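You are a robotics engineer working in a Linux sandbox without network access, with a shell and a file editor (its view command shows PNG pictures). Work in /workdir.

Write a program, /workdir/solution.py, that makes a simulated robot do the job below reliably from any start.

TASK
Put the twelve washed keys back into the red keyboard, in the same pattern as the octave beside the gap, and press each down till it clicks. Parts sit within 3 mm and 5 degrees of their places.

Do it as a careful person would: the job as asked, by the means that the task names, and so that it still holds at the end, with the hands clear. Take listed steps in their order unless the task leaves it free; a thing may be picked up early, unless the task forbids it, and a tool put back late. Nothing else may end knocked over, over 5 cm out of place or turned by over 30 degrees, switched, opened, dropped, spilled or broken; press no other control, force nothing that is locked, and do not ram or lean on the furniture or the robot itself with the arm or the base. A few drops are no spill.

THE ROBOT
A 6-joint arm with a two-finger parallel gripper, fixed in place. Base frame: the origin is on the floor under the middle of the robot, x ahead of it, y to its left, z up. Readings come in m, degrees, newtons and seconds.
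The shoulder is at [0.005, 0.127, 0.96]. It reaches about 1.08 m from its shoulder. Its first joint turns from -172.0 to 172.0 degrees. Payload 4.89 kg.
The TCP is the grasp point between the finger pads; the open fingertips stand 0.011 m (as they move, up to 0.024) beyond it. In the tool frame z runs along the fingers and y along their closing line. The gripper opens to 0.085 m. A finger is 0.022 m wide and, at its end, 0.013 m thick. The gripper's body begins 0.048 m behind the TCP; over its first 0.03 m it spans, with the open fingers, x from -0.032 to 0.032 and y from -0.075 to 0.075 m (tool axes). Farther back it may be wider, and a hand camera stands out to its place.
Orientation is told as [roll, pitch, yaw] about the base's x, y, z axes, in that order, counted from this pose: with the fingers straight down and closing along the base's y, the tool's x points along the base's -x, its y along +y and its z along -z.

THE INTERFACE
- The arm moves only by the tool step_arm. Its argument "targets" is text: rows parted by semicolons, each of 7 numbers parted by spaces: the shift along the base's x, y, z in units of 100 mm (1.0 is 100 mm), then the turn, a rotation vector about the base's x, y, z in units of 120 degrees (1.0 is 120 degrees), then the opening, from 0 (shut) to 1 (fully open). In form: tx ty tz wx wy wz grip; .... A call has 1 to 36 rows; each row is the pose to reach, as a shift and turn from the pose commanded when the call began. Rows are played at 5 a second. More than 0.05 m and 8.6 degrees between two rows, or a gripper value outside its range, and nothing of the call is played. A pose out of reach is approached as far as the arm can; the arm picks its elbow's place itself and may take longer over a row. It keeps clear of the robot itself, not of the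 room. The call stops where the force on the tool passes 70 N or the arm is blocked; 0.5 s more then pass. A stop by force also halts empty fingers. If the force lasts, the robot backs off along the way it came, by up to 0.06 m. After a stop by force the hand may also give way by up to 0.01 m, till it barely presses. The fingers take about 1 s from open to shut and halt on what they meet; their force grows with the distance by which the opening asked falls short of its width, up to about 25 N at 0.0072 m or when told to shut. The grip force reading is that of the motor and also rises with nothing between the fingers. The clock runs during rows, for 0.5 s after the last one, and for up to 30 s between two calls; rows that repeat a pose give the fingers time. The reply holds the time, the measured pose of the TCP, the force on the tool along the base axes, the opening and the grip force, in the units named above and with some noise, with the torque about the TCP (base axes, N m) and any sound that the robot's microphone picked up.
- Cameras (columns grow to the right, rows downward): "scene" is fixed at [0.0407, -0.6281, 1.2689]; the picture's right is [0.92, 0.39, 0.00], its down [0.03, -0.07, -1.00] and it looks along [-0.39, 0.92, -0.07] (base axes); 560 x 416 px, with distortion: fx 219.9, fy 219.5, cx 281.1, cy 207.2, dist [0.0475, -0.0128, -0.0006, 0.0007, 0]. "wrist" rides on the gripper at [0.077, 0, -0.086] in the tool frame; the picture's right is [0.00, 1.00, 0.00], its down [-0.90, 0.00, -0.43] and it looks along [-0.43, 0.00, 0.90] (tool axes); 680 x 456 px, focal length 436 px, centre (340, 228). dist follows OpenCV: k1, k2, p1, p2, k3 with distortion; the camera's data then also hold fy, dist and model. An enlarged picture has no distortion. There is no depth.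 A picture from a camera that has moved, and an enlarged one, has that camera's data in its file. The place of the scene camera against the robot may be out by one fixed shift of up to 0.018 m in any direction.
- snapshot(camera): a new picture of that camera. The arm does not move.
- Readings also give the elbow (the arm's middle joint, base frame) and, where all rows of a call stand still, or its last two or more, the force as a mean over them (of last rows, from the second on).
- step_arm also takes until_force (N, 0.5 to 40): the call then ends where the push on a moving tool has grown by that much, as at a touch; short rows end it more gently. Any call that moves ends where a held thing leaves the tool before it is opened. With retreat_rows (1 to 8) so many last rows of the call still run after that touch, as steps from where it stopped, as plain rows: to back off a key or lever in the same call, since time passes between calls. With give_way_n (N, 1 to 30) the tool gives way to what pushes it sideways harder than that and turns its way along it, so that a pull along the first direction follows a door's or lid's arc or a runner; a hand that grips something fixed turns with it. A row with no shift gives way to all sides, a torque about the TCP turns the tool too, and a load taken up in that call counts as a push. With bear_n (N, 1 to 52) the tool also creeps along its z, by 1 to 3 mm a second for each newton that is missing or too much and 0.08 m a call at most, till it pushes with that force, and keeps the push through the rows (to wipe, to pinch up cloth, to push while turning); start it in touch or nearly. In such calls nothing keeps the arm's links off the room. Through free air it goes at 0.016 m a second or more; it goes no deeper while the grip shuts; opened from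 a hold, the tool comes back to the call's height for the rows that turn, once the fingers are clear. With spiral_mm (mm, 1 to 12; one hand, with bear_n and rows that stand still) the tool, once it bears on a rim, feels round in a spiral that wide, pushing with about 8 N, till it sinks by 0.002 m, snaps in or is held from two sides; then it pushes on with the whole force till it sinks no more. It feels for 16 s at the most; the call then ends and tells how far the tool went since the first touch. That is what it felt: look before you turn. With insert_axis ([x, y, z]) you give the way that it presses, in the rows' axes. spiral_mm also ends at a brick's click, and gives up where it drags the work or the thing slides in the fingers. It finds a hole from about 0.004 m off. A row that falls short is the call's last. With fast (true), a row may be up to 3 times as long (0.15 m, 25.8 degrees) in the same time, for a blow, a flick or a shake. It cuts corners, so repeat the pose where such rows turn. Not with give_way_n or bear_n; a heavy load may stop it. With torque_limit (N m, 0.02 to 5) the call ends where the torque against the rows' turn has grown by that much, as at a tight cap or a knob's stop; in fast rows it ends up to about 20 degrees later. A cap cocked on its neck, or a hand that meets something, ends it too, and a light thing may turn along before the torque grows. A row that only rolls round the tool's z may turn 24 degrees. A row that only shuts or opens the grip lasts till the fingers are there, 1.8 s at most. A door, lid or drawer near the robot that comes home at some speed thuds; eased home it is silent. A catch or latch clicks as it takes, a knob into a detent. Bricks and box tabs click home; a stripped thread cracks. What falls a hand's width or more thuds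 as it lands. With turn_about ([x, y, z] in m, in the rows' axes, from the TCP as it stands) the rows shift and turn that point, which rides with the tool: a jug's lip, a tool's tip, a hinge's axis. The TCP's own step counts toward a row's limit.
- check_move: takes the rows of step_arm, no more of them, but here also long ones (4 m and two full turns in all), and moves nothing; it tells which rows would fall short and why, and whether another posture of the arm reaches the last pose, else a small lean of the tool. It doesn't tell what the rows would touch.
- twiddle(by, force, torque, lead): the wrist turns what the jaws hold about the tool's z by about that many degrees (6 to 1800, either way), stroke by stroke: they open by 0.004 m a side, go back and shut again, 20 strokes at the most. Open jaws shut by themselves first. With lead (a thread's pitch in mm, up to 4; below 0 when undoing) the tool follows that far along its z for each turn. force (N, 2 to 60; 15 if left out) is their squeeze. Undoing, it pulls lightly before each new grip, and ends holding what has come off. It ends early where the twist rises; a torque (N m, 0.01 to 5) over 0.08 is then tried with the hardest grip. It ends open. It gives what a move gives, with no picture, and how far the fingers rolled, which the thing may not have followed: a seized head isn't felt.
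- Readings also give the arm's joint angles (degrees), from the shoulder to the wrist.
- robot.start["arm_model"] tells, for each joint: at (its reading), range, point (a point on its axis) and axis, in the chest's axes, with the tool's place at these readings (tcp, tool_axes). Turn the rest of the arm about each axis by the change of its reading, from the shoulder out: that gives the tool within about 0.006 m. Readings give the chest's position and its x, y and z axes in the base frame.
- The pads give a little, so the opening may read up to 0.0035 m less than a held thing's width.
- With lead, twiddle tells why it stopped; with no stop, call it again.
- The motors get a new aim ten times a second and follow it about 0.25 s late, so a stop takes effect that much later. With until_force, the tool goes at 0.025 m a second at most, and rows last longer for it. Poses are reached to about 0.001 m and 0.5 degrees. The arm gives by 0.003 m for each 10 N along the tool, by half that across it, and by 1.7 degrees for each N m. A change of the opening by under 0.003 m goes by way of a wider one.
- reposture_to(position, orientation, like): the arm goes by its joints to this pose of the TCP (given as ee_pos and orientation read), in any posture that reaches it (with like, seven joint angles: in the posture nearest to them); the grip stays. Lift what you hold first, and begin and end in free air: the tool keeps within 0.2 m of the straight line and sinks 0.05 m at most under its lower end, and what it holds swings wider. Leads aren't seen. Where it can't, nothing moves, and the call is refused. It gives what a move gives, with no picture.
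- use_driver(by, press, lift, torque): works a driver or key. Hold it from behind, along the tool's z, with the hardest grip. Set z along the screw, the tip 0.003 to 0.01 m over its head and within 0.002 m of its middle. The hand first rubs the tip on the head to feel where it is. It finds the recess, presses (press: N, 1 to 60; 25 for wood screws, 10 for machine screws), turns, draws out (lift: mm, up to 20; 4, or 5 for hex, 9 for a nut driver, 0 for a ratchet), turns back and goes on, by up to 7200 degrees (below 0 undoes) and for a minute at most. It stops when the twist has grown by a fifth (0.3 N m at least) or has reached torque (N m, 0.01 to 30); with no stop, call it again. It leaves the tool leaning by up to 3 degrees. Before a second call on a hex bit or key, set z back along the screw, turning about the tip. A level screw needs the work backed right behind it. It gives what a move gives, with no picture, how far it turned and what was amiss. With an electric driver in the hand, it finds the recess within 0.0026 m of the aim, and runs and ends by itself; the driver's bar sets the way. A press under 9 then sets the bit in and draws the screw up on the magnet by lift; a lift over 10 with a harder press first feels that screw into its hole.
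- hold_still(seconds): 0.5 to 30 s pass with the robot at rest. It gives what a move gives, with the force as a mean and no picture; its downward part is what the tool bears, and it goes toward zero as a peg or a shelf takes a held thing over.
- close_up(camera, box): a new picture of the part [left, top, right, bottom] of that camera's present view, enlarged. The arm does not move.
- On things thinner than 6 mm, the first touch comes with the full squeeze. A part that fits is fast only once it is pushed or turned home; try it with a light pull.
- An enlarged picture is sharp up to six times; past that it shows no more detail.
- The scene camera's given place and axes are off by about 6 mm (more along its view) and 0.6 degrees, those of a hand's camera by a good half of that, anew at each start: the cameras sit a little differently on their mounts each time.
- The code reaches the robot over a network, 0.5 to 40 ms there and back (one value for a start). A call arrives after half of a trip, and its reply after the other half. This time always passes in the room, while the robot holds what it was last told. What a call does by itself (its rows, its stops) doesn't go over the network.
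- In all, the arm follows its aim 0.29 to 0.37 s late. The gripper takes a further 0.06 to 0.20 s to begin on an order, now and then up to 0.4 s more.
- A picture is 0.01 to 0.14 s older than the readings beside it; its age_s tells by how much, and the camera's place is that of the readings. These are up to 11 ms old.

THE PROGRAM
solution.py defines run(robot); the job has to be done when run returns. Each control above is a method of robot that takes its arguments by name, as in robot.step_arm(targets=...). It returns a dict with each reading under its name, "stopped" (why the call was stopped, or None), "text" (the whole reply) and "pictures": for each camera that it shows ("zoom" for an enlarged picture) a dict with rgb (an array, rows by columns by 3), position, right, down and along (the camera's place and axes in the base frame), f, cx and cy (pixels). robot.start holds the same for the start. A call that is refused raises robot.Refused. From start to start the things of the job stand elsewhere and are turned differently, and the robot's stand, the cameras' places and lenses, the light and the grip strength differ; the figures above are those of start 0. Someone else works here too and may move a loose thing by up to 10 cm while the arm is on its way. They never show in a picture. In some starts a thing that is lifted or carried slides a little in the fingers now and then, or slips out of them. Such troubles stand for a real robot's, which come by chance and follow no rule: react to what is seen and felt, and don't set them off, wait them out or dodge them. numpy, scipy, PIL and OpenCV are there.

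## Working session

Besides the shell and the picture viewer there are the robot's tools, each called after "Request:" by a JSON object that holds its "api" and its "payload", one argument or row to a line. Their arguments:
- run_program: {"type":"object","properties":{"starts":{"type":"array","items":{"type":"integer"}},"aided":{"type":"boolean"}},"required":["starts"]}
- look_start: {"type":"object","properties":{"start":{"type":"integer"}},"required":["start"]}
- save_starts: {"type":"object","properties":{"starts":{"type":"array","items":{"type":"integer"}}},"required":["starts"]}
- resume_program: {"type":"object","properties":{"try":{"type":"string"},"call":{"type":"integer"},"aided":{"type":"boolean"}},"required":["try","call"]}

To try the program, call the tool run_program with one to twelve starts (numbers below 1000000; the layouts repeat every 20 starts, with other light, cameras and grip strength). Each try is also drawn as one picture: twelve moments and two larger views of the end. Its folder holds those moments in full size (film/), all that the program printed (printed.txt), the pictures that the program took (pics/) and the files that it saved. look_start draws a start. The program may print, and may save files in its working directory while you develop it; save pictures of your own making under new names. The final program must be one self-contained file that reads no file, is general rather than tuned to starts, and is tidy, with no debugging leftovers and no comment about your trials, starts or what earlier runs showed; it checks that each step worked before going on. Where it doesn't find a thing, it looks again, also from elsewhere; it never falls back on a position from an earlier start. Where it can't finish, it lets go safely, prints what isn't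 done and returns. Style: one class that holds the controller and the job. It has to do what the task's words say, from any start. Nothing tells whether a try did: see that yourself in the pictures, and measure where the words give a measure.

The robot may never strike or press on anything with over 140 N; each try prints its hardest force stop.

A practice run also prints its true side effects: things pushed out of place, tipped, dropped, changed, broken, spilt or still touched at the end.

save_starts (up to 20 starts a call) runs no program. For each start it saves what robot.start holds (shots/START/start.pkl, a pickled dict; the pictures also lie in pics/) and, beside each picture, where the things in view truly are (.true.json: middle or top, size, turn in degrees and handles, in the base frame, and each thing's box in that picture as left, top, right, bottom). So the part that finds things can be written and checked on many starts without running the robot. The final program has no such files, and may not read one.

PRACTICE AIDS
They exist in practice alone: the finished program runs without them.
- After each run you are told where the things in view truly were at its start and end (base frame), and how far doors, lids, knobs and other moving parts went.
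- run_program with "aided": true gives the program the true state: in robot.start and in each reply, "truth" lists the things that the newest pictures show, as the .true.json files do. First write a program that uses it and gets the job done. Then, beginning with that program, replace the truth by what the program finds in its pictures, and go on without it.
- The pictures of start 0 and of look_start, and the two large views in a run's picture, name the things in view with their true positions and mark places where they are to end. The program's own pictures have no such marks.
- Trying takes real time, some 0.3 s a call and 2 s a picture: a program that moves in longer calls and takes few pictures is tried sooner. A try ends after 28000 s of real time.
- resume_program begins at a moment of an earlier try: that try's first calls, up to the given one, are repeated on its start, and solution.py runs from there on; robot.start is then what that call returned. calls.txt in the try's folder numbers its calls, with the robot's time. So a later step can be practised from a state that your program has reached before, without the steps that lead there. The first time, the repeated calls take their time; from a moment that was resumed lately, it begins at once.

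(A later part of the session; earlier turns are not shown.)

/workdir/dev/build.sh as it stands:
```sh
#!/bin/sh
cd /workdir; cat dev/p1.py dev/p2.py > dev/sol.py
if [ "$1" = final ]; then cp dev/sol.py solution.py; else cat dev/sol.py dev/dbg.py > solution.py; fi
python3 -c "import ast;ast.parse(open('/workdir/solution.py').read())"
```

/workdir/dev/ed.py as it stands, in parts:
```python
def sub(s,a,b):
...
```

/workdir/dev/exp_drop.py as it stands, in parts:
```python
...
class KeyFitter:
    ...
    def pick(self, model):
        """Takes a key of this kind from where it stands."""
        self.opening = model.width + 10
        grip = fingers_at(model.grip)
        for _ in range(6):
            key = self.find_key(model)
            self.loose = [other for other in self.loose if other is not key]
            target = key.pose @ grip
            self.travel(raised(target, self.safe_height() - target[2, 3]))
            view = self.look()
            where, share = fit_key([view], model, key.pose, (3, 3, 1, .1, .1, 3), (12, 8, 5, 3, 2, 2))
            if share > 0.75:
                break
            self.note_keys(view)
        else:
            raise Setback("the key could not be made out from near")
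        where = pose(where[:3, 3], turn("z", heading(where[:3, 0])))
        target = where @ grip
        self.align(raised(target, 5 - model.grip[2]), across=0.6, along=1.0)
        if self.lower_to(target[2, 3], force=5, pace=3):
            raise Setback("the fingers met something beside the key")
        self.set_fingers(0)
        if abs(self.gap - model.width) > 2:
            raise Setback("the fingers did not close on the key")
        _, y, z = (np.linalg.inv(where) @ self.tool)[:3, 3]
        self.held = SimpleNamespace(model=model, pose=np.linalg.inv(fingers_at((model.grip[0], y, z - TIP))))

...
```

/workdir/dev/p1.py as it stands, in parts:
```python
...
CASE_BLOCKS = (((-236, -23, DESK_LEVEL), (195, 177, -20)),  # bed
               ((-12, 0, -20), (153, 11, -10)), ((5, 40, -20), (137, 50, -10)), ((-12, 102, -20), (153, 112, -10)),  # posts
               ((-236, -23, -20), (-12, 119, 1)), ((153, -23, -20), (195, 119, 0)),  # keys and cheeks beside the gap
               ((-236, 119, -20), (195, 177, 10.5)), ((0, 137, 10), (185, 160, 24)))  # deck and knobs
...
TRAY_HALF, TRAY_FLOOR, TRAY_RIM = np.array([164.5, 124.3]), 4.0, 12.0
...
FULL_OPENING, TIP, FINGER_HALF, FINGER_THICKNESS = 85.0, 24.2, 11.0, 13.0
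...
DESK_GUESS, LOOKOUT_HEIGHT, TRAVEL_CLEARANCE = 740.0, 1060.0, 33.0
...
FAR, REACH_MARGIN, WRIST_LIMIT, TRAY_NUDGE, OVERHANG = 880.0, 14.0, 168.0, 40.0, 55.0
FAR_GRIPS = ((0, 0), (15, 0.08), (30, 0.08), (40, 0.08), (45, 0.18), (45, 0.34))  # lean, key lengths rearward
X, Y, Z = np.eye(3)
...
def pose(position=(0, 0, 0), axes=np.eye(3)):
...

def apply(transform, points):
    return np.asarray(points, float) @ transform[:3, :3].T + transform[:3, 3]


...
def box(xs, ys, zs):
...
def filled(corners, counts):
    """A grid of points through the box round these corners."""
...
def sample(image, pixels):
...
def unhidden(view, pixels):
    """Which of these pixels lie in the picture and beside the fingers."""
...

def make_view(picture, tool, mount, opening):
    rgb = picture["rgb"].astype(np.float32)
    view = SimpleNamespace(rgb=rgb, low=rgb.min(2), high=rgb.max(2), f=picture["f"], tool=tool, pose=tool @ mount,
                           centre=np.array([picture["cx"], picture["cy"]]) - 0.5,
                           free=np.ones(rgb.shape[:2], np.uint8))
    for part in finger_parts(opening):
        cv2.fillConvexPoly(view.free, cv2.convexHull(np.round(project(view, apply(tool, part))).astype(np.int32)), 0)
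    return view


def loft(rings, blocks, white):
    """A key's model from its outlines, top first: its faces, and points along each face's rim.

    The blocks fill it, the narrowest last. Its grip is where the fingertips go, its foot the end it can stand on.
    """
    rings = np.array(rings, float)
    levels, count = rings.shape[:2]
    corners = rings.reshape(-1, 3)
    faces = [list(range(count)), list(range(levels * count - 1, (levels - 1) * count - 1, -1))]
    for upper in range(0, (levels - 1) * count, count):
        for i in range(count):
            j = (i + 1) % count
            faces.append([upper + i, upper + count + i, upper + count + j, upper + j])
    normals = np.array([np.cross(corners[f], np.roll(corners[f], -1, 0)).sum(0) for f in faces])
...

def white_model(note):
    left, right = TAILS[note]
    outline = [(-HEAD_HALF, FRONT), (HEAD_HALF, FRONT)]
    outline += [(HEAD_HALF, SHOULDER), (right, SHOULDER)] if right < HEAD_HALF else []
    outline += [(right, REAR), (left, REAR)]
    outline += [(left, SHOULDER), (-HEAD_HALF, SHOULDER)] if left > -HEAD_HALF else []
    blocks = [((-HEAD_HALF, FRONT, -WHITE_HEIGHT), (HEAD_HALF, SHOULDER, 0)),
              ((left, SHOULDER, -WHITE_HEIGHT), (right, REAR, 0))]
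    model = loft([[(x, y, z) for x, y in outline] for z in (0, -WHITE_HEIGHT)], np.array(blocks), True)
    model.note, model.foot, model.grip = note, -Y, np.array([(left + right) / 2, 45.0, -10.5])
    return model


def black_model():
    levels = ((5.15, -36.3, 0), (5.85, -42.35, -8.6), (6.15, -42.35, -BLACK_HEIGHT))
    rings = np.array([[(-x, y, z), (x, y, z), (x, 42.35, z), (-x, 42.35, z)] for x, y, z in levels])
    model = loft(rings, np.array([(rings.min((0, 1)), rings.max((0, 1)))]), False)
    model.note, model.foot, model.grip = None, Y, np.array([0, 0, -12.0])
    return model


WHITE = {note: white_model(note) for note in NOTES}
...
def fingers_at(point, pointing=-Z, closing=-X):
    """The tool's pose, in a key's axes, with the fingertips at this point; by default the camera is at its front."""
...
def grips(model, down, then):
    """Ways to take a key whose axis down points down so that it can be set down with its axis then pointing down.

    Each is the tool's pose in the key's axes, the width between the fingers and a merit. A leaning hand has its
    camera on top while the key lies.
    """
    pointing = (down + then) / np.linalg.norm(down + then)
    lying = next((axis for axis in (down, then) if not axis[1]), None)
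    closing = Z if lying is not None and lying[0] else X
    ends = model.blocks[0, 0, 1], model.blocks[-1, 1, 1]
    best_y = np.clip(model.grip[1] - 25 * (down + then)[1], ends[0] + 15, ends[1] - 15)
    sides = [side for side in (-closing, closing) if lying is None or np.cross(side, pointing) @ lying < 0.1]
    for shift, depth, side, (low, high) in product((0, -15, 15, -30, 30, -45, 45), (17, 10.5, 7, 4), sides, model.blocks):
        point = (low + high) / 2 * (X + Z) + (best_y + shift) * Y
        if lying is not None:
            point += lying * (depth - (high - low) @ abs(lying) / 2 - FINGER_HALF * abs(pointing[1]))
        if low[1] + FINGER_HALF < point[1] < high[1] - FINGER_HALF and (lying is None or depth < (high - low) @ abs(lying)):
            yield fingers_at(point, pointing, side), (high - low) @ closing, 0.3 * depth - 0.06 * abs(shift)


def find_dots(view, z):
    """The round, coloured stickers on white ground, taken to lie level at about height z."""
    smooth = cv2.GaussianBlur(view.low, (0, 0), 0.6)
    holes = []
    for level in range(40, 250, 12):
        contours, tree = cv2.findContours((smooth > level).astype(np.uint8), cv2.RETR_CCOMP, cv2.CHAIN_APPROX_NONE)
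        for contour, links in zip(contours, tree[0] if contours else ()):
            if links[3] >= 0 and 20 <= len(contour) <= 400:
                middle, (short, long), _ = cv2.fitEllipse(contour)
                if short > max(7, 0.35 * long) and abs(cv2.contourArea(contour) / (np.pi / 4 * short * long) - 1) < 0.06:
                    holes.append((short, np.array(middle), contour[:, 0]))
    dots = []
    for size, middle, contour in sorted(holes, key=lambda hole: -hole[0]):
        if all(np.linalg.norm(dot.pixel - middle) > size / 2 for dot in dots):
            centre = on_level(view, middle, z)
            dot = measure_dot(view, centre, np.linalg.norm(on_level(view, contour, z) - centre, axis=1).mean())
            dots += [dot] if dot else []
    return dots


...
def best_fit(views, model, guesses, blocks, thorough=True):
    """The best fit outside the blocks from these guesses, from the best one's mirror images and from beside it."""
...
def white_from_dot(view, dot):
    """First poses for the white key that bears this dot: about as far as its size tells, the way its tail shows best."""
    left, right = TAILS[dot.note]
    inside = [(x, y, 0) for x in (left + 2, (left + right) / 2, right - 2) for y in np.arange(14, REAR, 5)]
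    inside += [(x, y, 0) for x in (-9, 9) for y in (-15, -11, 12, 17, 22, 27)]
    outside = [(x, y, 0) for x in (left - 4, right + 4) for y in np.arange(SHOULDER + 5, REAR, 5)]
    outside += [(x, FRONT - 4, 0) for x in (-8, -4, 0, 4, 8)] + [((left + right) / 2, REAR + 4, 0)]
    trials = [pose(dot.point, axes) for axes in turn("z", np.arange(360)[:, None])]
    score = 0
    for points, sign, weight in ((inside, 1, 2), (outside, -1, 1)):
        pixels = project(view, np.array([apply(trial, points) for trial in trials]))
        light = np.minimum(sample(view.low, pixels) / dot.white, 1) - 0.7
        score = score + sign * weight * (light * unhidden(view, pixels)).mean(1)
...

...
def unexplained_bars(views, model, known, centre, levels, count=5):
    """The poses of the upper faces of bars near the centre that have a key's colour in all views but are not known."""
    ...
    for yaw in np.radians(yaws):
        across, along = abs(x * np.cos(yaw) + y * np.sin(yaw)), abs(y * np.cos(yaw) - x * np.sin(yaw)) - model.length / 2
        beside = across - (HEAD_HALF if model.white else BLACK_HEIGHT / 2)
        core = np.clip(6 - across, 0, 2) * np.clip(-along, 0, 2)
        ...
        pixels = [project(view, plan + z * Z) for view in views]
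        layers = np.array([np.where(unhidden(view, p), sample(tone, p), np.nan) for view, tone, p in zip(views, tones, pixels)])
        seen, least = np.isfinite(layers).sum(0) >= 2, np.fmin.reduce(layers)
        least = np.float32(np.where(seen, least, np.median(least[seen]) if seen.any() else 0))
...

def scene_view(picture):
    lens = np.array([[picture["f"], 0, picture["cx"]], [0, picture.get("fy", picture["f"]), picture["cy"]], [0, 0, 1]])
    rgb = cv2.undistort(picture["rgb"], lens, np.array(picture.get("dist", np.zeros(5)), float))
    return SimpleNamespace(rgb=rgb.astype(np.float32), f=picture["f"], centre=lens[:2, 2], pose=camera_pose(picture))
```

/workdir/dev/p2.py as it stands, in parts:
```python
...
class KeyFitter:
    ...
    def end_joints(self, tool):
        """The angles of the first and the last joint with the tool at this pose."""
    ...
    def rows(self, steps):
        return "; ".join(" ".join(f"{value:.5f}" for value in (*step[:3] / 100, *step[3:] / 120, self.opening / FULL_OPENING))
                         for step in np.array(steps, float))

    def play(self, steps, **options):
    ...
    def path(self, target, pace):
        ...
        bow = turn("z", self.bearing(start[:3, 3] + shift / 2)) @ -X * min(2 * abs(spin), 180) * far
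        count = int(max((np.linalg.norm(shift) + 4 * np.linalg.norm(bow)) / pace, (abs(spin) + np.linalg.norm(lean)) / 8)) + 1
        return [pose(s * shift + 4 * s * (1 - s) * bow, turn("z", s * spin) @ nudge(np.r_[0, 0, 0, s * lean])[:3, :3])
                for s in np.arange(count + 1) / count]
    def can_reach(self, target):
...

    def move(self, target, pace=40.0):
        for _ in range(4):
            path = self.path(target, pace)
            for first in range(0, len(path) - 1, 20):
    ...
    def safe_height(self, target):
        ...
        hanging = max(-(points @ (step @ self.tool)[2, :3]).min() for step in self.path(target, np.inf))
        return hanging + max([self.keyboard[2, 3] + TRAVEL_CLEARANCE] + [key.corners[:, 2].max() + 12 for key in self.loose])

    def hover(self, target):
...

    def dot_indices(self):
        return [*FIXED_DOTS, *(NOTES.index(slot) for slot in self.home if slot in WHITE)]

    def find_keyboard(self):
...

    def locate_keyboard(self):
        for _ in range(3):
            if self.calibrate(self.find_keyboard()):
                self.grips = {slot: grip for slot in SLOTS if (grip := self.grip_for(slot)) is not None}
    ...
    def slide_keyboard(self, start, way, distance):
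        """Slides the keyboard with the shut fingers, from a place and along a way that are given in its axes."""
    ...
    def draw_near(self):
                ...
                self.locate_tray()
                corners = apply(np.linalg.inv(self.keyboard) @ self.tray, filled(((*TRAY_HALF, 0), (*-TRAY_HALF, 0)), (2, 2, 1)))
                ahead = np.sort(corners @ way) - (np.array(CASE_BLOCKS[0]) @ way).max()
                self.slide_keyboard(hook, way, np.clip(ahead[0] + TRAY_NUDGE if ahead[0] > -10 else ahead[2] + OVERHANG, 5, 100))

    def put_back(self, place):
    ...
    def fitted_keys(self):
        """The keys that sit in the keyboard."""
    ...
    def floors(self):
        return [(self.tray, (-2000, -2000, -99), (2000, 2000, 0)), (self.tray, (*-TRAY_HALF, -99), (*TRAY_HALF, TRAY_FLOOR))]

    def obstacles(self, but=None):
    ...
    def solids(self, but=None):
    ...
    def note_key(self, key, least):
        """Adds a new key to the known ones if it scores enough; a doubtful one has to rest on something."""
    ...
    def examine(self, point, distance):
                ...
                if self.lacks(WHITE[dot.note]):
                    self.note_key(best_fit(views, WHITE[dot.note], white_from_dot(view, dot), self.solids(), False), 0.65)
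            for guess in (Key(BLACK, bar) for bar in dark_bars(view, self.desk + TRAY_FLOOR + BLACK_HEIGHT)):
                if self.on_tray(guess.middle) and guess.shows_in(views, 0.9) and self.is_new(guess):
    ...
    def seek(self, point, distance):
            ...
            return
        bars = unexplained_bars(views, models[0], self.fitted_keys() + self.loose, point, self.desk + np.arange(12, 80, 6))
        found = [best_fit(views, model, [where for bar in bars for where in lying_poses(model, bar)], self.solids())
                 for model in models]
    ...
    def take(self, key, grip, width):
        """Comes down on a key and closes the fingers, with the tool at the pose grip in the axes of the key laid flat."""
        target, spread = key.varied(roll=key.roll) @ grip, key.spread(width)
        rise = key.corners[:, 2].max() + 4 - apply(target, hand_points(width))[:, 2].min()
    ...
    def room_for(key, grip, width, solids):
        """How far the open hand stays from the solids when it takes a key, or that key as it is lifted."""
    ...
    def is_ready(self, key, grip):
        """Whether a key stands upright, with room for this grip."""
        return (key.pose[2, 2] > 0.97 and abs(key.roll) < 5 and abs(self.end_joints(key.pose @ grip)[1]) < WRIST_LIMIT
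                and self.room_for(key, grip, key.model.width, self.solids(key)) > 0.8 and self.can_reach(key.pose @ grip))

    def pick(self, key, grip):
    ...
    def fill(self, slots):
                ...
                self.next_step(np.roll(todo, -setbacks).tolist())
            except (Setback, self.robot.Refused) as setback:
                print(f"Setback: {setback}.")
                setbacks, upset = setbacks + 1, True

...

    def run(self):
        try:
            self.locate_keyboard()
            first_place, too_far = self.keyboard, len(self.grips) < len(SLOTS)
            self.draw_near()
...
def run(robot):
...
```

```bash
cd /workdir/dev; grep -l Traceback ../runs/*/log.txt | tr '\n' ' '; cp p1.py p1_v4.py; cp p2.py p2_v4.py; cat ed.py
cat > e11.py <<'E'
from ed import sub
s=open('p1.py').read()
s=sub(s,'''               ((-12, 0, -20), (153, 11, -10)), ((5, 40, -20), (137, 50, -10)), ((-12, 102, -20), (153, 112, -10)),  # posts
''','''               ((-12, 0, -20), (153, 11, -10)), ((-12, 102, -20), (153, 112, -10)),  # front and rear posts
               ((5, 40, -20), (137, 50, -10)),  # the black keys' front posts
''')
s=sub(s,'''    """A key's model from its outlines, top first: its faces, and points along each face's rim.

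    The blocks fill it, the narrowest last. Its grip is where the fingertips go, its foot the end it can stand on.
    """
''','''    """A key's model from its outlines, top first, and the blocks that fill it, the narrowest last.

    The model has the key's faces, and points along each face's rim.
    """
''')
s=sub(s,'''def white_model(note):
''','''def white_model(note):
    """A white key's model. Its grip is where the fingertips go, its foot the end that it can stand on."""
''')
s=sub(s,'''def black_model():
''','''def black_model():
    """The model of the black keys, which are all alike."""
''')
s=sub(s,'''    for shift, depth, side, (low, high) in product((0, -15, 15, -30, 30, -45, 45), (17, 10.5, 7, 4), sides, model.blocks):
        point = (low + high) / 2 * (X + Z) + (best_y + shift) * Y
        if lying is not None:
            point += lying * (depth - (high - low) @ abs(lying) / 2 - FINGER_HALF * abs(pointing[1]))
        if low[1] + FINGER_HALF < point[1] < high[1] - FINGER_HALF and (lying is None or depth < (high - low) @ abs(lying)):
            yield fingers_at(point, pointing, side), (high - low) @ closing, 0.3 * depth - 0.06 * abs(shift)
''','''    for shift, depth, side, (low, high) in product(GRIP_SHIFTS, GRIP_DEPTHS, sides, model.blocks):
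        point, size = (low + high) / 2 * (X + Z) + (best_y + shift) * Y, high - low
        if lying is not None:
            point += lying * (depth - size @ abs(lying) / 2 - FINGER_HALF * abs(pointing[1]))
        if low[1] + FINGER_HALF < point[1] < high[1] - FINGER_HALF and (lying is None or depth < size @ abs(lying)):
            yield fingers_at(point, pointing, side), size @ closing, 0.3 * depth - 0.06 * abs(shift)
''')
s=sub(s,'''FAR_GRIPS = (''','''GRIP_SHIFTS, GRIP_DEPTHS = (0, -15, 15, -30, 30, -45, 45), (17, 10.5, 7, 4)
FAR_GRIPS = (''')
s=sub(s,'''                if short > max(7, 0.35 * long) and abs(cv2.contourArea(contour) / (np.pi / 4 * short * long) - 1) < 0.06:
''','''                area = np.pi / 4 * short * long
                if short > max(7, 0.35 * long) and abs(cv2.contourArea(contour) - area) < 0.06 * area:
''')
s=sub(s,'''    """First poses for the white key that bears this dot: about as far as its size tells, the way its tail shows best."""
''','''    """First poses for the key that bears this dot: about as far as its size tells, the way its tail shows best."""
''')
s=sub(s,'''        across, along = abs(x * np.cos(yaw) + y * np.sin(yaw)), abs(y * np.cos(yaw) - x * np.sin(yaw)) - model.length / 2
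''','''        across = abs(x * np.cos(yaw) + y * np.sin(yaw))
        along = abs(y * np.cos(yaw) - x * np.sin(yaw)) - model.length / 2
''')
s=sub(s,'''        layers = np.array([np.where(unhidden(view, p), sample(tone, p), np.nan) for view, tone, p in zip(views, tones, pixels)])
''','''        layers = np.array([np.where(unhidden(view, spots), sample(tone, spots), np.nan)
                           for view, tone, spots in zip(views, tones, pixels)])
''')
s=sub(s,'''def apply(transform, points):
''','''def apply(transform, points):
''')
s=sub(s,'''def make_view(picture, tool, mount, opening):
''','''def make_view(picture, tool, mount, opening):
    """A picture of the hand's camera, with that camera's pose and the mask of what the fingers leave free."""
''')
s=sub(s,'''def scene_view(picture):
''','''def scene_view(picture):
    """A picture of the fixed camera, with its distortion taken out."""
''')
open('p1.py','w').write(s)

s=open('p2.py').read()
s=sub(s,'''        return "; ".join(" ".join(f"{value:.5f}" for value in (*step[:3] / 100, *step[3:] / 120, self.opening / FULL_OPENING))
                         for step in np.array(steps, float))
''','''        """The text for step_arm that has these steps, with the opening that is asked now."""
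        rows = [(*step[:3] / 100, *step[3:] / 120, self.opening / FULL_OPENING) for step in np.array(steps, float)]
        return "; ".join(" ".join(f"{value:.5f}" for value in row) for row in rows)
''')
s=sub(s,'''        count = int(max((np.linalg.norm(shift) + 4 * np.linalg.norm(bow)) / pace, (abs(spin) + np.linalg.norm(lean)) / 8)) + 1
''','''        length, angle = np.linalg.norm(shift) + 4 * np.linalg.norm(bow), abs(spin) + np.linalg.norm(lean)
        count = int(max(length / pace, angle / 8)) + 1
''')
s=sub(s,'''        return hanging + max([self.keyboard[2, 3] + TRAVEL_CLEARANCE] + [key.corners[:, 2].max() + 12 for key in self.loose])
''','''        tops = [key.corners[:, 2].max() + 12 for key in self.loose]
        return hanging + max([self.keyboard[2, 3] + TRAVEL_CLEARANCE, *tops])
''')
s=sub(s,'''                corners = apply(np.linalg.inv(self.keyboard) @ self.tray, filled(((*TRAY_HALF, 0), (*-TRAY_HALF, 0)), (2, 2, 1)))
                ahead = np.sort(corners @ way) - (np.array(CASE_BLOCKS[0]) @ way).max()
                self.slide_keyboard(hook, way, np.clip(ahead[0] + TRAY_NUDGE if ahead[0] > -10 else ahead[2] + OVERHANG, 5, 100))
''','''                corners = apply(np.linalg.inv(self.keyboard) @ self.tray, box(*np.outer(TRAY_HALF, (-1, 1)), [0]))
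                ahead = np.sort(corners @ way) - (np.array(CASE_BLOCKS[0]) @ way).max()
                room = ahead[0] + TRAY_NUDGE if ahead[0] > -10 else ahead[2] + OVERHANG
                self.slide_keyboard(hook, way, np.clip(room, 5, 100))
''')
s=sub(s,'''        return [(self.tray, (-2000, -2000, -99), (2000, 2000, 0)), (self.tray, (*-TRAY_HALF, -99), (*TRAY_HALF, TRAY_FLOOR))]
''','''        """Blocks for the desk and the tray's floor."""
        return [(self.tray, (-2000, -2000, -99), (2000, 2000, 0)),
                (self.tray, (*-TRAY_HALF, -99), (*TRAY_HALF, TRAY_FLOOR))]
''')
s=sub(s,'''                    self.note_key(best_fit(views, WHITE[dot.note], white_from_dot(view, dot), self.solids(), False), 0.65)
''','''                    guesses = white_from_dot(view, dot)
                    self.note_key(best_fit(views, WHITE[dot.note], guesses, self.solids(), False), 0.65)
''')
s=sub(s,'''        bars = unexplained_bars(views, models[0], self.fitted_keys() + self.loose, point, self.desk + np.arange(12, 80, 6))
''','''        levels = self.desk + np.arange(12, 80, 6)
        bars = unexplained_bars(views, models[0], self.fitted_keys() + self.loose, point, levels)
''')
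s=sub(s,'''        """Comes down on a key and closes the fingers, with the tool at the pose grip in the axes of the key laid flat."""
''','''        """Comes down on a key and closes the fingers; grip is the tool's pose in the axes of the key laid flat."""
''')
s=sub(s,'''        return (key.pose[2, 2] > 0.97 and abs(key.roll) < 5 and abs(self.end_joints(key.pose @ grip)[1]) < WRIST_LIMIT
                and self.room_for(key, grip, key.model.width, self.solids(key)) > 0.8 and self.can_reach(key.pose @ grip))
''','''        target = key.pose @ grip
        return (key.pose[2, 2] > 0.97 and abs(key.roll) < 5 and abs(self.end_joints(target)[1]) < WRIST_LIMIT
                and self.room_for(key, grip, key.model.width, self.solids(key)) > 0.8 and self.can_reach(target))
''')
s=sub(s,'''    def move(self, target, pace=40.0):
''','''    def move(self, target, pace=40.0):
        """Goes through free air to the target, and checks that the tool got there."""
''')
s=sub(s,'''    def locate_keyboard(self):
''','''    def locate_keyboard(self):
        """Finds and measures the keyboard, and chooses a grip for each slot in reach."""
''')
s=sub(s,'''    def dot_indices(self):
''','''    def dot_indices(self):
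        """The places, counted in white keys from the gap's C, of the dots that the keyboard shows now."""
''')
s=sub(s,'''    def run(self):
        try:
''','''    def run(self):
        """Puts in the white keys, then the black ones, and tells what is left undone."""
        try:
''')
open('p2.py','w').write(s)
E
python3 e11.py && ./build.sh && awk 'length>120 {print FILENAME": "FNR": "length}' p1.py p2.py; python3 -c "
import numpy as np, sol
print(sol.box(*np.outer(sol.TRAY_HALF, (-1, 1)), [0]), sol.filled(((*sol.TRAY_HALF, 0), (*-sol.TRAY_HALF, 0)), (2, 2, 1)))"
```

```text
../runs/012_start7/log.txt ../runs/020_start10/log.txt ../runs/020_start11/log.txt ../runs/020_start12/log.txt ../runs/020_start14/log.txt ../runs/020_start15/log.txt ../runs/020_start16/log.txt ../runs/020_start17/log.txt ../runs/020_start19/log.txt ../runs/021_start10/log.txt ../runs/034_start9/log.txt def sub(s,a,b):
    assert s.count(a)==1,(s.count(a),a); return s.replace(a,b)
def between(s,a,b,new):
    i=s.index(a); j=s.index(b,i); return s[:i]+new+s[j:]
[[-164.5 -124.3    0. ]
 [-164.5  124.3    0. ]
 [ 164.5 -124.3    0. ]
 [ 164.5  124.3    0. ]] [[-164.5 -124.3    0. ]
 [-164.5  124.3    0. ]
 [ 164.5 -124.3    0. ]
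 [ 164.5  124.3    0. ]]
```

```bash
cd /workdir/runs; for r in 012_start7 020_start10 020_start14 021_start10 034_start9; do echo == $r; grep -A40 Traceback $r/log.txt | tail -7 | cut -c1-200; done
```

```text
== 012_start7
    r = f(self, *a, **k); return r
  File "solution.py", line 674, in pick
    self.loose.remove(key)
    ~~~~~~~~~~~~~~~~~^^^^^
ValueError: operands could not be broadcast together with shapes (16,3) (12,3) 

cpu 3 views 7
== 020_start10
    self.move(raised(target, max(z - target[2, 3], 0)))
    ~~~~~~~~~^^^^^^^^^^^^^^^^^^^^^^^^^^^^^^^^^^^^^^^^^^
  File "solution.py", line 682, in move
    raise Setback("a place is out of the arm's reach")
<run_path>.Setback: a place is out of the arm's reach

cpu 11 views 12
== 020_start14
    self.move(raised(target, max(z - target[2, 3], 0)))
    ~~~~~~~~~^^^^^^^^^^^^^^^^^^^^^^^^^^^^^^^^^^^^^^^^^^
  File "solution.py", line 682, in move
    raise Setback("a place is out of the arm's reach")
<run_path>.Setback: a place is out of the arm's reach

cpu 12 views 13
== 021_start10
    r = f(self, *a, **k); return r
  File "solution.py", line 1055, in rearrange
    for then in [self.next_down(key.model, key.down)] * steady + [key.down]:
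                ~~~~~~~~~~~~~~~~~~~~~~~~~~~~~~~~~~~~~~^~~~~~~~
TypeError: can't multiply sequence by non-int of type 'numpy.bool'

cpu 18 views 27
== 034_start9
  File "solution.py", line 1395, in g
    r = f(self, *a, **k); return r
  File "solution.py", line 1213, in pick
    raise Setback("the key is no longer where it was")
<run_path>.Setback: the key is no longer where it was

cpu 33 views 23
```

Request:
{"api": "run_program", "payload": {
  "starts": [24,20,21,22,23,25]
}}

```text
start 24: the program ran to its end; ended at 972 s after 870 calls; force stops 0; side effects: none; picture: runs/036_start24/film.png
truly, at the start (base frame, m): practice keyboard middle [-0.025, 0.928, 0.75], turned 131.0 degrees; red dot key middle [0.185, 0.648, 0.734], turned -45.0 degrees; orange dot key middle [0.34, 0.493, 0.734], turned -45.0 degrees; yellow dot key middle [0.247, 0.586, 0.734], turned -45.0 degrees; green dot key middle [0.309, 0.524, 0.734], turned -45.0 degrees; blue dot key middle [0.153, 0.68, 0.734], turned -45.0 degrees; purple dot key middle [0.278, 0.555, 0.734], turned -45.0 degrees; pink dot key middle [0.216, 0.617, 0.734], turned -45.0 degrees; black key middle [0.252, 0.747, 0.739], turned -45.0 degrees; black key middle [0.291, 0.709, 0.739], turned -45.0 degrees; black key middle [0.33, 0.67, 0.739], turned -45.0 degrees; black key middle [0.369, 0.631, 0.739], turned -45.0 degrees; black key middle [0.408, 0.592, 0.739], turned -45.0 degrees; bulbous rectifier valve middle [0.55, 0.253, 0.802], turned -15.0 degrees; tall power valve middle [0.59, 0.293, 0.796], turned -35.0 degrees; short preamp valve middle [0.511, 0.214, 0.785], turned -65.0 degrees
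truly, at the end (base frame, m): practice keyboard middle [-0.026, 0.923, 0.75], turned 137.0 degrees; red dot key middle [-0.022, 0.957, 0.746], turned 137.0 degrees; orange dot key middle [-0.039, 0.973, 0.746], turned 137.0 degrees; yellow dot key middle [-0.057, 0.989, 0.746], turned 137.0 degrees; green dot key middle [-0.074, 1.005, 0.746], turned 137.0 degrees; blue dot key middle [-0.091, 1.022, 0.746], turned 137.0 degrees; purple dot key middle [-0.108, 1.038, 0.746], turned 137.0 degrees; keyboard leaflet middle [0.183, 1.061, 0.853], turned -45.0 degrees
All twelve keys are home.

start 20: the program ran to its end; ended at 530 s after 359 calls; force stops 0; side effects: none; picture: runs/036_start20/film.png
truly, at the start (base frame, m): practice keyboard middle [0.155, 0.88, 0.75], turned -54.0 degrees; red dot key middle [0.361, 0.613, 0.734], turned -45.0 degrees; orange dot key middle [0.517, 0.457, 0.734], turned -45.0 degrees; yellow dot key middle [0.424, 0.551, 0.734], turned -45.0 degrees; green dot key middle [0.486, 0.489, 0.734], turned -45.0 degrees; blue dot key middle [0.33, 0.644, 0.734], turned -45.0 degrees; purple dot key middle [0.455, 0.52, 0.734], turned -45.0 degrees; pink dot key middle [0.392, 0.582, 0.734], turned -45.0 degrees; black key middle [0.429, 0.712, 0.739], turned -45.0 degrees; black key middle [0.468, 0.673, 0.739], turned -45.0 degrees; black key middle [0.507, 0.634, 0.739], turned -45.0 degrees; black key middle [0.546, 0.595, 0.739], turned -45.0 degrees; black key middle [0.585, 0.556, 0.739], turned -45.0 degrees
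truly, at the end (base frame, m): practice keyboard middle [0.155, 0.88, 0.75], turned -54.0 degrees; red dot key middle [0.146, 0.846, 0.746], turned -54.0 degrees; orange dot key middle [0.16, 0.828, 0.746], turned -54.0 degrees; yellow dot key middle [0.173, 0.809, 0.746], turned -54.0 degrees; green dot key middle [0.187, 0.79, 0.746], turned -54.0 degrees; blue dot key middle [0.201, 0.771, 0.746], turned -54.0 degrees; purple dot key middle [0.215, 0.752, 0.746], turned -54.0 degrees; pink dot key middle [0.229, 0.733, 0.746], turned -54.0 degrees; black key middle [0.171, 0.853, 0.752], turned -54.0 degrees; black key middle [0.188, 0.831, 0.752], turned -54.0 degrees; black key middle [0.212, 0.798, 0.752], turned -53.0 degrees; black key middle [0.228, 0.776, 0.752], turned -54.0 degrees; black key middle [0.244, 0.755, 0.752], turned -54.0 degrees; keyboard leaflet middle [0.343, 1.047, 0.853], turned -45.0 degrees
All twelve keys are home.

start 21: the program ran to its end; ended at 568 s after 404 calls; force stops 0; side effects: none; picture: runs/036_start21/film.png
truly, at the start (base frame, m): practice keyboard middle [0.064, 0.804, 0.75], turned -40.0 degrees; red dot key middle [0.291, 0.542, 0.734], turned -45.0 degrees; orange dot key middle [0.446, 0.387, 0.734], turned -45.0 degrees; yellow dot key middle [0.353, 0.48, 0.734], turned -45.0 degrees; green dot key middle [0.415, 0.418, 0.734], turned -45.0 degrees; blue dot key middle [0.26, 0.573, 0.734], turned -45.0 degrees; purple dot key middle [0.384, 0.449, 0.734], turned -45.0 degrees; pink dot key middle [0.322, 0.511, 0.734], turned -45.0 degrees; black key middle [0.359, 0.641, 0.739], turned -45.0 degrees; black key middle [0.397, 0.602, 0.739], turned -45.0 degrees; black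 key middle [0.436, 0.564, 0.739], turned -45.0 degrees; black key middle [0.475, 0.525, 0.739], turned -45.0 degrees; black key middle [0.514, 0.486, 0.739], turned -45.0 degrees; drying tray middle [0.385, 0.513, 0.726], turned -45.0 degrees; valve guard middle [0.534, 0.159, 0.747], turned 45.0 degrees; tall power valve middle [0.577, 0.068, 0.796], turned -70.0 degrees
truly, at the end (base frame, m): practice keyboard middle [0.064, 0.804, 0.75], turned -40.0 degrees; red dot key middle [0.063, 0.769, 0.746], turned -40.0 degrees; orange dot key middle [0.081, 0.754, 0.746], turned -40.0 degrees; yellow dot key middle [0.099, 0.739, 0.746], turned -40.0 degrees; green dot key middle [0.117, 0.724, 0.746], turned -40.0 degrees; blue dot key middle [0.135, 0.709, 0.746], turned -40.0 degrees; purple dot key middle [0.153, 0.694, 0.746], turned -40.0 degrees; pink dot key middle [0.171, 0.679, 0.746], turned -40.0 degrees; black key middle [0.086, 0.782, 0.752], turned -39.0 degrees; black key middle [0.107, 0.764, 0.752], turned -40.0 degrees; black key middle [0.139, 0.738, 0.752], turned -40.0 degrees; black key middle [0.16, 0.721, 0.751], turned -40.0 degrees; black key middle [0.18, 0.704, 0.752], turned -40.0 degrees; keyboard leaflet middle [0.277, 0.964, 0.853], turned -47.0 degrees
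All twelve keys are home.

start 22: the program ran to its end; ended at 526 s after 377 calls; force stops 0; side effects: none; picture: runs/036_start22/film.png
truly, at the start (base frame, m): practice keyboard middle [-0.006, 0.85, 0.75], turned -49.0 degrees; red dot key middle [0.185, 0.578, 0.734], turned -45.0 degrees; orange dot key middle [0.34, 0.422, 0.734], turned -45.0 degrees; yellow dot key middle [0.247, 0.515, 0.734], turned -45.0 degrees; green dot key middle [0.309, 0.453, 0.734], turned -45.0 degrees; blue dot key middle [0.153, 0.609, 0.734], turned -45.0 degrees; purple dot key middle [0.278, 0.484, 0.734], turned -45.0 degrees; pink dot key middle [0.216, 0.547, 0.734], turned -45.0 degrees; black key middle [0.252, 0.677, 0.739], turned -45.0 degrees; black key middle [0.291, 0.638, 0.739], turned -45.0 degrees; black key middle [0.33, 0.599, 0.739], turned -45.0 degrees; black key middle [0.369, 0.56, 0.739], turned -45.0 degrees; black key middle [0.408, 0.521, 0.739], turned -45.0 degrees; drying tray middle [0.279, 0.548, 0.726], turned -45.0 degrees; keyboard leaflet middle [0.2, 0.982, 0.853], turned -45.0 degrees
truly, at the end (base frame, m): practice keyboard middle [-0.006, 0.85, 0.75], turned -49.0 degrees; red dot key middle [-0.013, 0.816, 0.746], turned -49.0 degrees; orange dot key middle [0.003, 0.799, 0.746], turned -48.0 degrees; yellow dot key middle [0.019, 0.781, 0.746], turned -49.0 degrees; green dot key middle [0.034, 0.763, 0.746], turned -49.0 degrees; blue dot key middle [0.05, 0.746, 0.746], turned -48.0 degrees; purple dot key middle [0.065, 0.728, 0.746], turned -49.0 degrees; pink dot key middle [0.081, 0.71, 0.746], turned -49.0 degrees; black key middle [0.012, 0.825, 0.752], turned -49.0 degrees; black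 key middle [0.031, 0.805, 0.751], turned -49.0 degrees; black key middle [0.058, 0.774, 0.752], turned -49.0 degrees; black key middle [0.076, 0.753, 0.751], turned -49.0 degrees; black key middle [0.094, 0.733, 0.751], turned -49.0 degrees; keyboard leaflet middle [0.2, 0.982, 0.853], turned -45.0 degrees
All twelve keys are home.

start 23: the program ran to its end; ended at 544 s after 374 calls; force stops 0; side effects: none; picture: runs/036_start23/film.png
truly, at the start (base frame, m): practice keyboard middle [0.053, 0.761, 0.75], turned -44.0 degrees; red dot key middle [0.255, 0.507, 0.734], turned -45.0 degrees; orange dot key middle [0.411, 0.351, 0.734], turned -45.0 degrees; yellow dot key middle [0.317, 0.445, 0.734], turned -45.0 degrees; green dot key middle [0.38, 0.383, 0.734], turned -45.0 degrees; blue dot key middle [0.224, 0.538, 0.734], turned -45.0 degrees; purple dot key middle [0.349, 0.414, 0.734], turned -45.0 degrees; pink dot key middle [0.286, 0.476, 0.734], turned -45.0 degrees; black key middle [0.323, 0.606, 0.739], turned -45.0 degrees; black key middle [0.362, 0.567, 0.739], turned -45.0 degrees; black key middle [0.401, 0.528, 0.739], turned -45.0 degrees; black key middle [0.44, 0.489, 0.739], turned -45.0 degrees; black key middle [0.479, 0.45, 0.739], turned -45.0 degrees; valve guard middle [0.499, 0.124, 0.747], turned 45.0 degrees; bulbous rectifier valve middle [0.621, 0.112, 0.802], turned -15.0 degrees; tall power valve middle [0.542, 0.033, 0.796], turned -70.0 degrees
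truly, at the end (base frame, m): practice keyboard middle [0.053, 0.761, 0.75], turned -44.0 degrees; red dot key middle [0.05, 0.726, 0.746], turned -43.0 degrees; orange dot key middle [0.067, 0.71, 0.746], turned -43.0 degrees; yellow dot key middle [0.084, 0.694, 0.746], turned -44.0 degrees; green dot key middle [0.101, 0.678, 0.746], turned -43.0 degrees; blue dot key middle [0.118, 0.661, 0.746], turned -44.0 degrees; purple dot key middle [0.135, 0.645, 0.746], turned -44.0 degrees; pink dot key middle [0.152, 0.629, 0.746], turned -44.0 degrees; black key middle [0.074, 0.738, 0.752], turned -44.0 degrees; black key middle [0.094, 0.719, 0.752], turned -44.0 degrees; black key middle [0.124, 0.69, 0.752], turned -43.0 degrees; black key middle [0.143, 0.672, 0.752], turned -43.0 degrees; black key middle [0.163, 0.653, 0.752], turned -44.0 degrees; keyboard leaflet middle [0.224, 0.933, 0.853], turned -42.0 degrees
Setback: the fingers met something beside the key.
All twelve keys are home.

start 25: the program ran to its end; ended at 542 s after 364 calls; force stops 0; side effects: none; picture: runs/036_start25/film.png
truly, at the start (base frame, m): practice keyboard middle [0.065, 0.843, 0.75], turned -43.0 degrees; red dot key middle [0.255, 0.578, 0.734], turned -45.0 degrees; orange dot key middle [0.411, 0.422, 0.734], turned -45.0 degrees; yellow dot key middle [0.317, 0.515, 0.734], turned -45.0 degrees; green dot key middle [0.38, 0.453, 0.734], turned -45.0 degrees; blue dot key middle [0.224, 0.609, 0.734], turned -45.0 degrees; purple dot key middle [0.349, 0.484, 0.734], turned -45.0 degrees; pink dot key middle [0.286, 0.547, 0.734], turned -45.0 degrees; black key middle [0.323, 0.677, 0.739], turned -45.0 degrees; black key middle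 [0.362, 0.638, 0.739], turned -45.0 degrees; black key middle [0.401, 0.599, 0.739], turned -45.0 degrees; black key middle [0.44, 0.56, 0.739], turned -45.0 degrees; black key middle [0.479, 0.521, 0.739], turned -45.0 degrees
truly, at the end (base frame, m): practice keyboard middle [0.065, 0.843, 0.75], turned -43.0 degrees; red dot key middle [0.062, 0.808, 0.746], turned -43.0 degrees; orange dot key middle [0.079, 0.792, 0.746], turned -43.0 degrees; yellow dot key middle [0.097, 0.776, 0.746], turned -43.0 degrees; green dot key middle [0.114, 0.76, 0.746], turned -43.0 degrees; blue dot key middle [0.131, 0.744, 0.746], turned -43.0 degrees; purple dot key middle [0.148, 0.728, 0.746], turned -43.0 degrees; pink dot key middle [0.165, 0.712, 0.746], turned -43.0 degrees; black key middle [0.086, 0.82, 0.752], turned -43.0 degrees; black key middle [0.107, 0.801, 0.752], turned -43.0 degrees; black key middle [0.137, 0.773, 0.752], turned -43.0 degrees; black key middle [0.156, 0.754, 0.751], turned -43.0 degrees; black key middle [0.176, 0.736, 0.752], turned -43.0 degrees; keyboard leaflet middle [0.235, 1.012, 0.853], turned -47.0 degrees
All twelve keys are home.
```

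View /workdir/runs/036_start24/film.png

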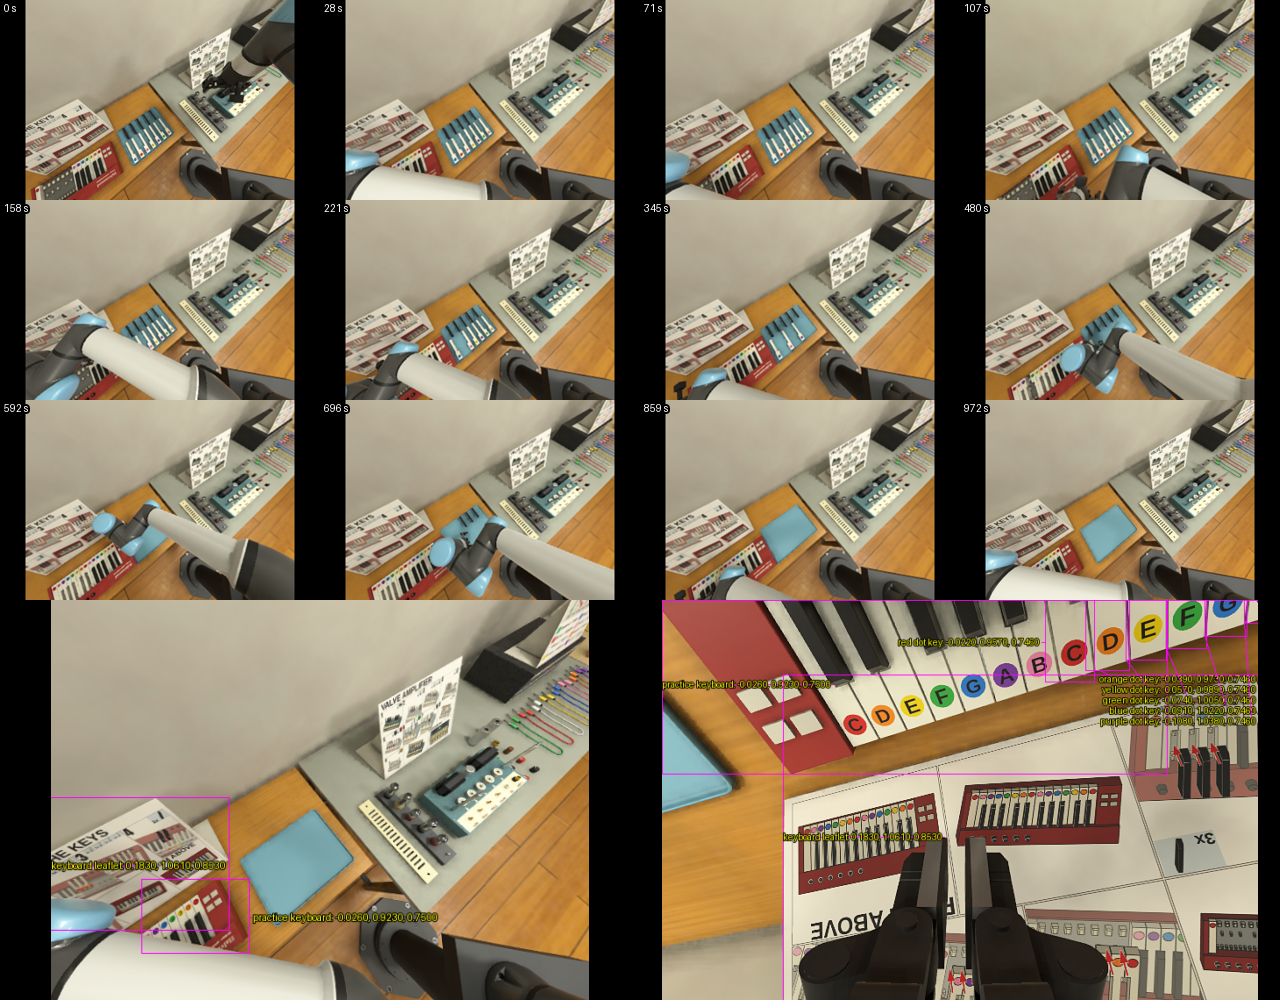

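```bash
cd /workdir/runs; r=036_start23; n=$(grep -n "met something" $r/log.txt | tail -1 | cut -d: -f1); sed -n "$((n-4)),$((n+14))p" $r/log.txt | cut -c1-330 | sed 's/  */ /g'; grep -A12 Traceback 034_start9/log.txt | head -8; grep -n "slide_keyboard\|locate_keyboard\|locate_tray\|put_back\|draw_near" 036_start24/log.txt | cut -c1-260
```

```text
 ! snap stopped in row 17: the force on the tool changed by as much as was asked; the commanded pose now lies on the row's line, as far along as the tool got
 t78 next_step([D, E, F, G, A, B]) -> RAISED Setback('the fingers met something beside the key')
 t78 pick(D[375.5 315.9 744.4][ 0.2 -0.3 -45. ]q1.07, [ 0. 45. 13.7][180. 0. -90.]) -> RAISED Setback('the fingers met something beside the key')
 fit view13 D[375.8 316.1 744.4][ 0.2 -0.3 -45.1]q1.00
 t83 take(D[375.8 316.1 744.4][ 0.2 -0.3 -45.1]q1.00, [ 0. 45. 13.7][180. 0. -90.], 13.20) -> RAISED Setback('the fingers met something beside the key')
 t83 align([407.7 347.8 773.5][-180. 0.2 -135.1], 0.60, 1.00) miss [ 0. 0.2 -1. -0.3 -0. 0.1]
 t87 lower_to(758.27, 5, 3) tip-kb -12.6 F[0.5, -0.2, 1.0]
 t89 recover()
 t89 free_hand() -> [407.4 349.1 745.5]
 t89 look_from_above([ 15.4 689.9 756.5]) -> view14
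 t97 track_keyboard(view14) -> True kb [ 15.5 689.7 756.5][ 0. 0. -43.6]
 t97 seek([407.4 349.1 745.5], 330)
 t97 examine([407.4 349.1 745.5], 330) -> [view15, view16, view17, view18] missing | G1.10 #0.81 #0.83 #0.81 E1.08 F1.10 B1.09 A1.10 #0.76 blk[440.7 489.4 754.3][ -0.3 0.1 -45.2]q0.75 D1.10
 t108 next_step([E, F, G, A, B, D])
 t108 pick(E[282.6 409.5 743.8][ 0.2 0.4 -45.2]q1.08, [ 4.5 45. 13.7][180. 0. -90.]) held-off [ 0. 2.6 -0.6 0. 0. 0. ]
 fit view19 E[282.5 409.6 744.1][ 0.2 0.4 -45.2]q1.00
 t120 take(E[282.5 409.6 744.1][ 0.2 0.4 -45.2]q1.00, [ 4.5 45. 13.7][180. 0. -90.], 13.25)
 t120 align([317.5 438.1 773.2][-180. 0.2 -135.2], 0.60, 1.00) miss [ 1.1 -0.4 -0.2 -0.2 -0.1 0.1]
 t125 lower_to(757.92, 5, 3) tip-kb -22.2 F[0.4, 0.6, 0.3]
Traceback (most recent call last):
  File "solution.py", line 1444, in run
    KeyFitter(robot).run()
    ~~~~~~~~~~~~~~~~~~~~^^
  File "solution.py", line 1462, in _scen
    self.pick = pick; pick(key, self.grips[slot])
                      ~~~~^^^^^^^^^^^^^^^^^^^^^^^
  File "solution.py", line 1395, in g
1: t0 locate_keyboard() leans C:30/46 D:40/47 E:45/83 C#:30/-3 D#:40/-2 n=5
5: t23 draw_near()
6:  t23 locate_tray() [279.9 618.5 720.4][  0.    0.  134.9]
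8:  t37 slide_keyboard([20, 88, -8], [0. 1. 0.], 46.35)
10:   t60 locate_keyboard() leans C:15/45 D:30/46 E:40/47 F:40/47 C#:15/-4 D#:30/-3 F#:40/-2 n=7
14:  t90 locate_tray() [280.1 618.9 720.4][  0.    0.  134.9]
16:  t102 slide_keyboard([12, 77, -13], [-1. -0. -0.], 96.46)
18:   t128 locate_keyboard() leans E:15/45 F:15/45 G:15/45 A:30/46 B:40/47 F#:15/-4 G#:15/-4 A#:30/-3 n=12
24:  t158 locate_tray() [300.5 599.4 720.3][  0.   0. 136.]
270: t876 put_back([ 19.4 995.1 756.4][  0.    0.  131.5])
271:  t876 slide_keyboard([-270, 77, -18], [1. 0. 0.], 82.04)
273:   t898 locate_keyboard() leans C:15/45 D:30/46 E:30/46 F:40/47 G:45/83 C#:15/-4 D#:15/-4 F#:40/-2 n=8
277:  t922 slide_keyboard([-20, 215, -18], [-0. -1. -0.], 34.27)
279:   t942 locate_keyboard() leans C:30/46 D:30/46 E:45/61 F:45/83 C#:15/-4 D#:30/-3 F#:45/21 n=7
```

```bash
cd /workdir/dev; cat > e12.py <<'E'
from ed import sub
s=open('p2.py').read()
s=sub(s,'''        except (Setback, self.robot.Refused) as setback:
            print(f"Stopped: {setback}.")
''','''        except Exception as error:  # whatever went wrong, the hand still has to let go and get clear
            print(f"Stopped: {error}.")
''')
open('p2.py','w').write(s)
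E
python3 e12.py; ./build.sh final; grep -n "open(\|pickle\|truth\|_log\|start [0-9]" ../solution.py; tail -30 ../solution.py
```

```text
                self.free_hand()
        except (Setback, self.robot.Refused):
            if self.held:
                self.held = None
                self.lower_to(self.desk + TIP, 3)
                self.let_go()
        self.play(np.linspace(0, (0, 0, 100, 0, 0, 0), 6)[1:])

    def run(self):
        """Puts in the white keys, then the black ones, and tells what is left undone."""
        try:
            self.locate_keyboard()
            first_place, too_far = self.keyboard, len(self.grips) < len(SLOTS)
            self.draw_near()
            self.search()
            self.fill(NOTES)
            self.examine(np.mean([key.middle for key in self.loose] or [self.tray[:3, 3]], 0), 280)
            self.fill(list(BLACK_SLOTS))
            self.review()
            if too_far:
                self.put_back(first_place)
        except Exception as error:  # whatever went wrong, the hand still has to let go and get clear
            print(f"Stopped: {error}.")
        self.withdraw()
        todo = [slot for slot in SLOTS if slot not in self.home]
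        print(f"Not done: the keys for {', '.join(todo)} are not home." if todo else "All twelve keys are home.")


def run(robot):
    KeyFitter(robot).run()
```

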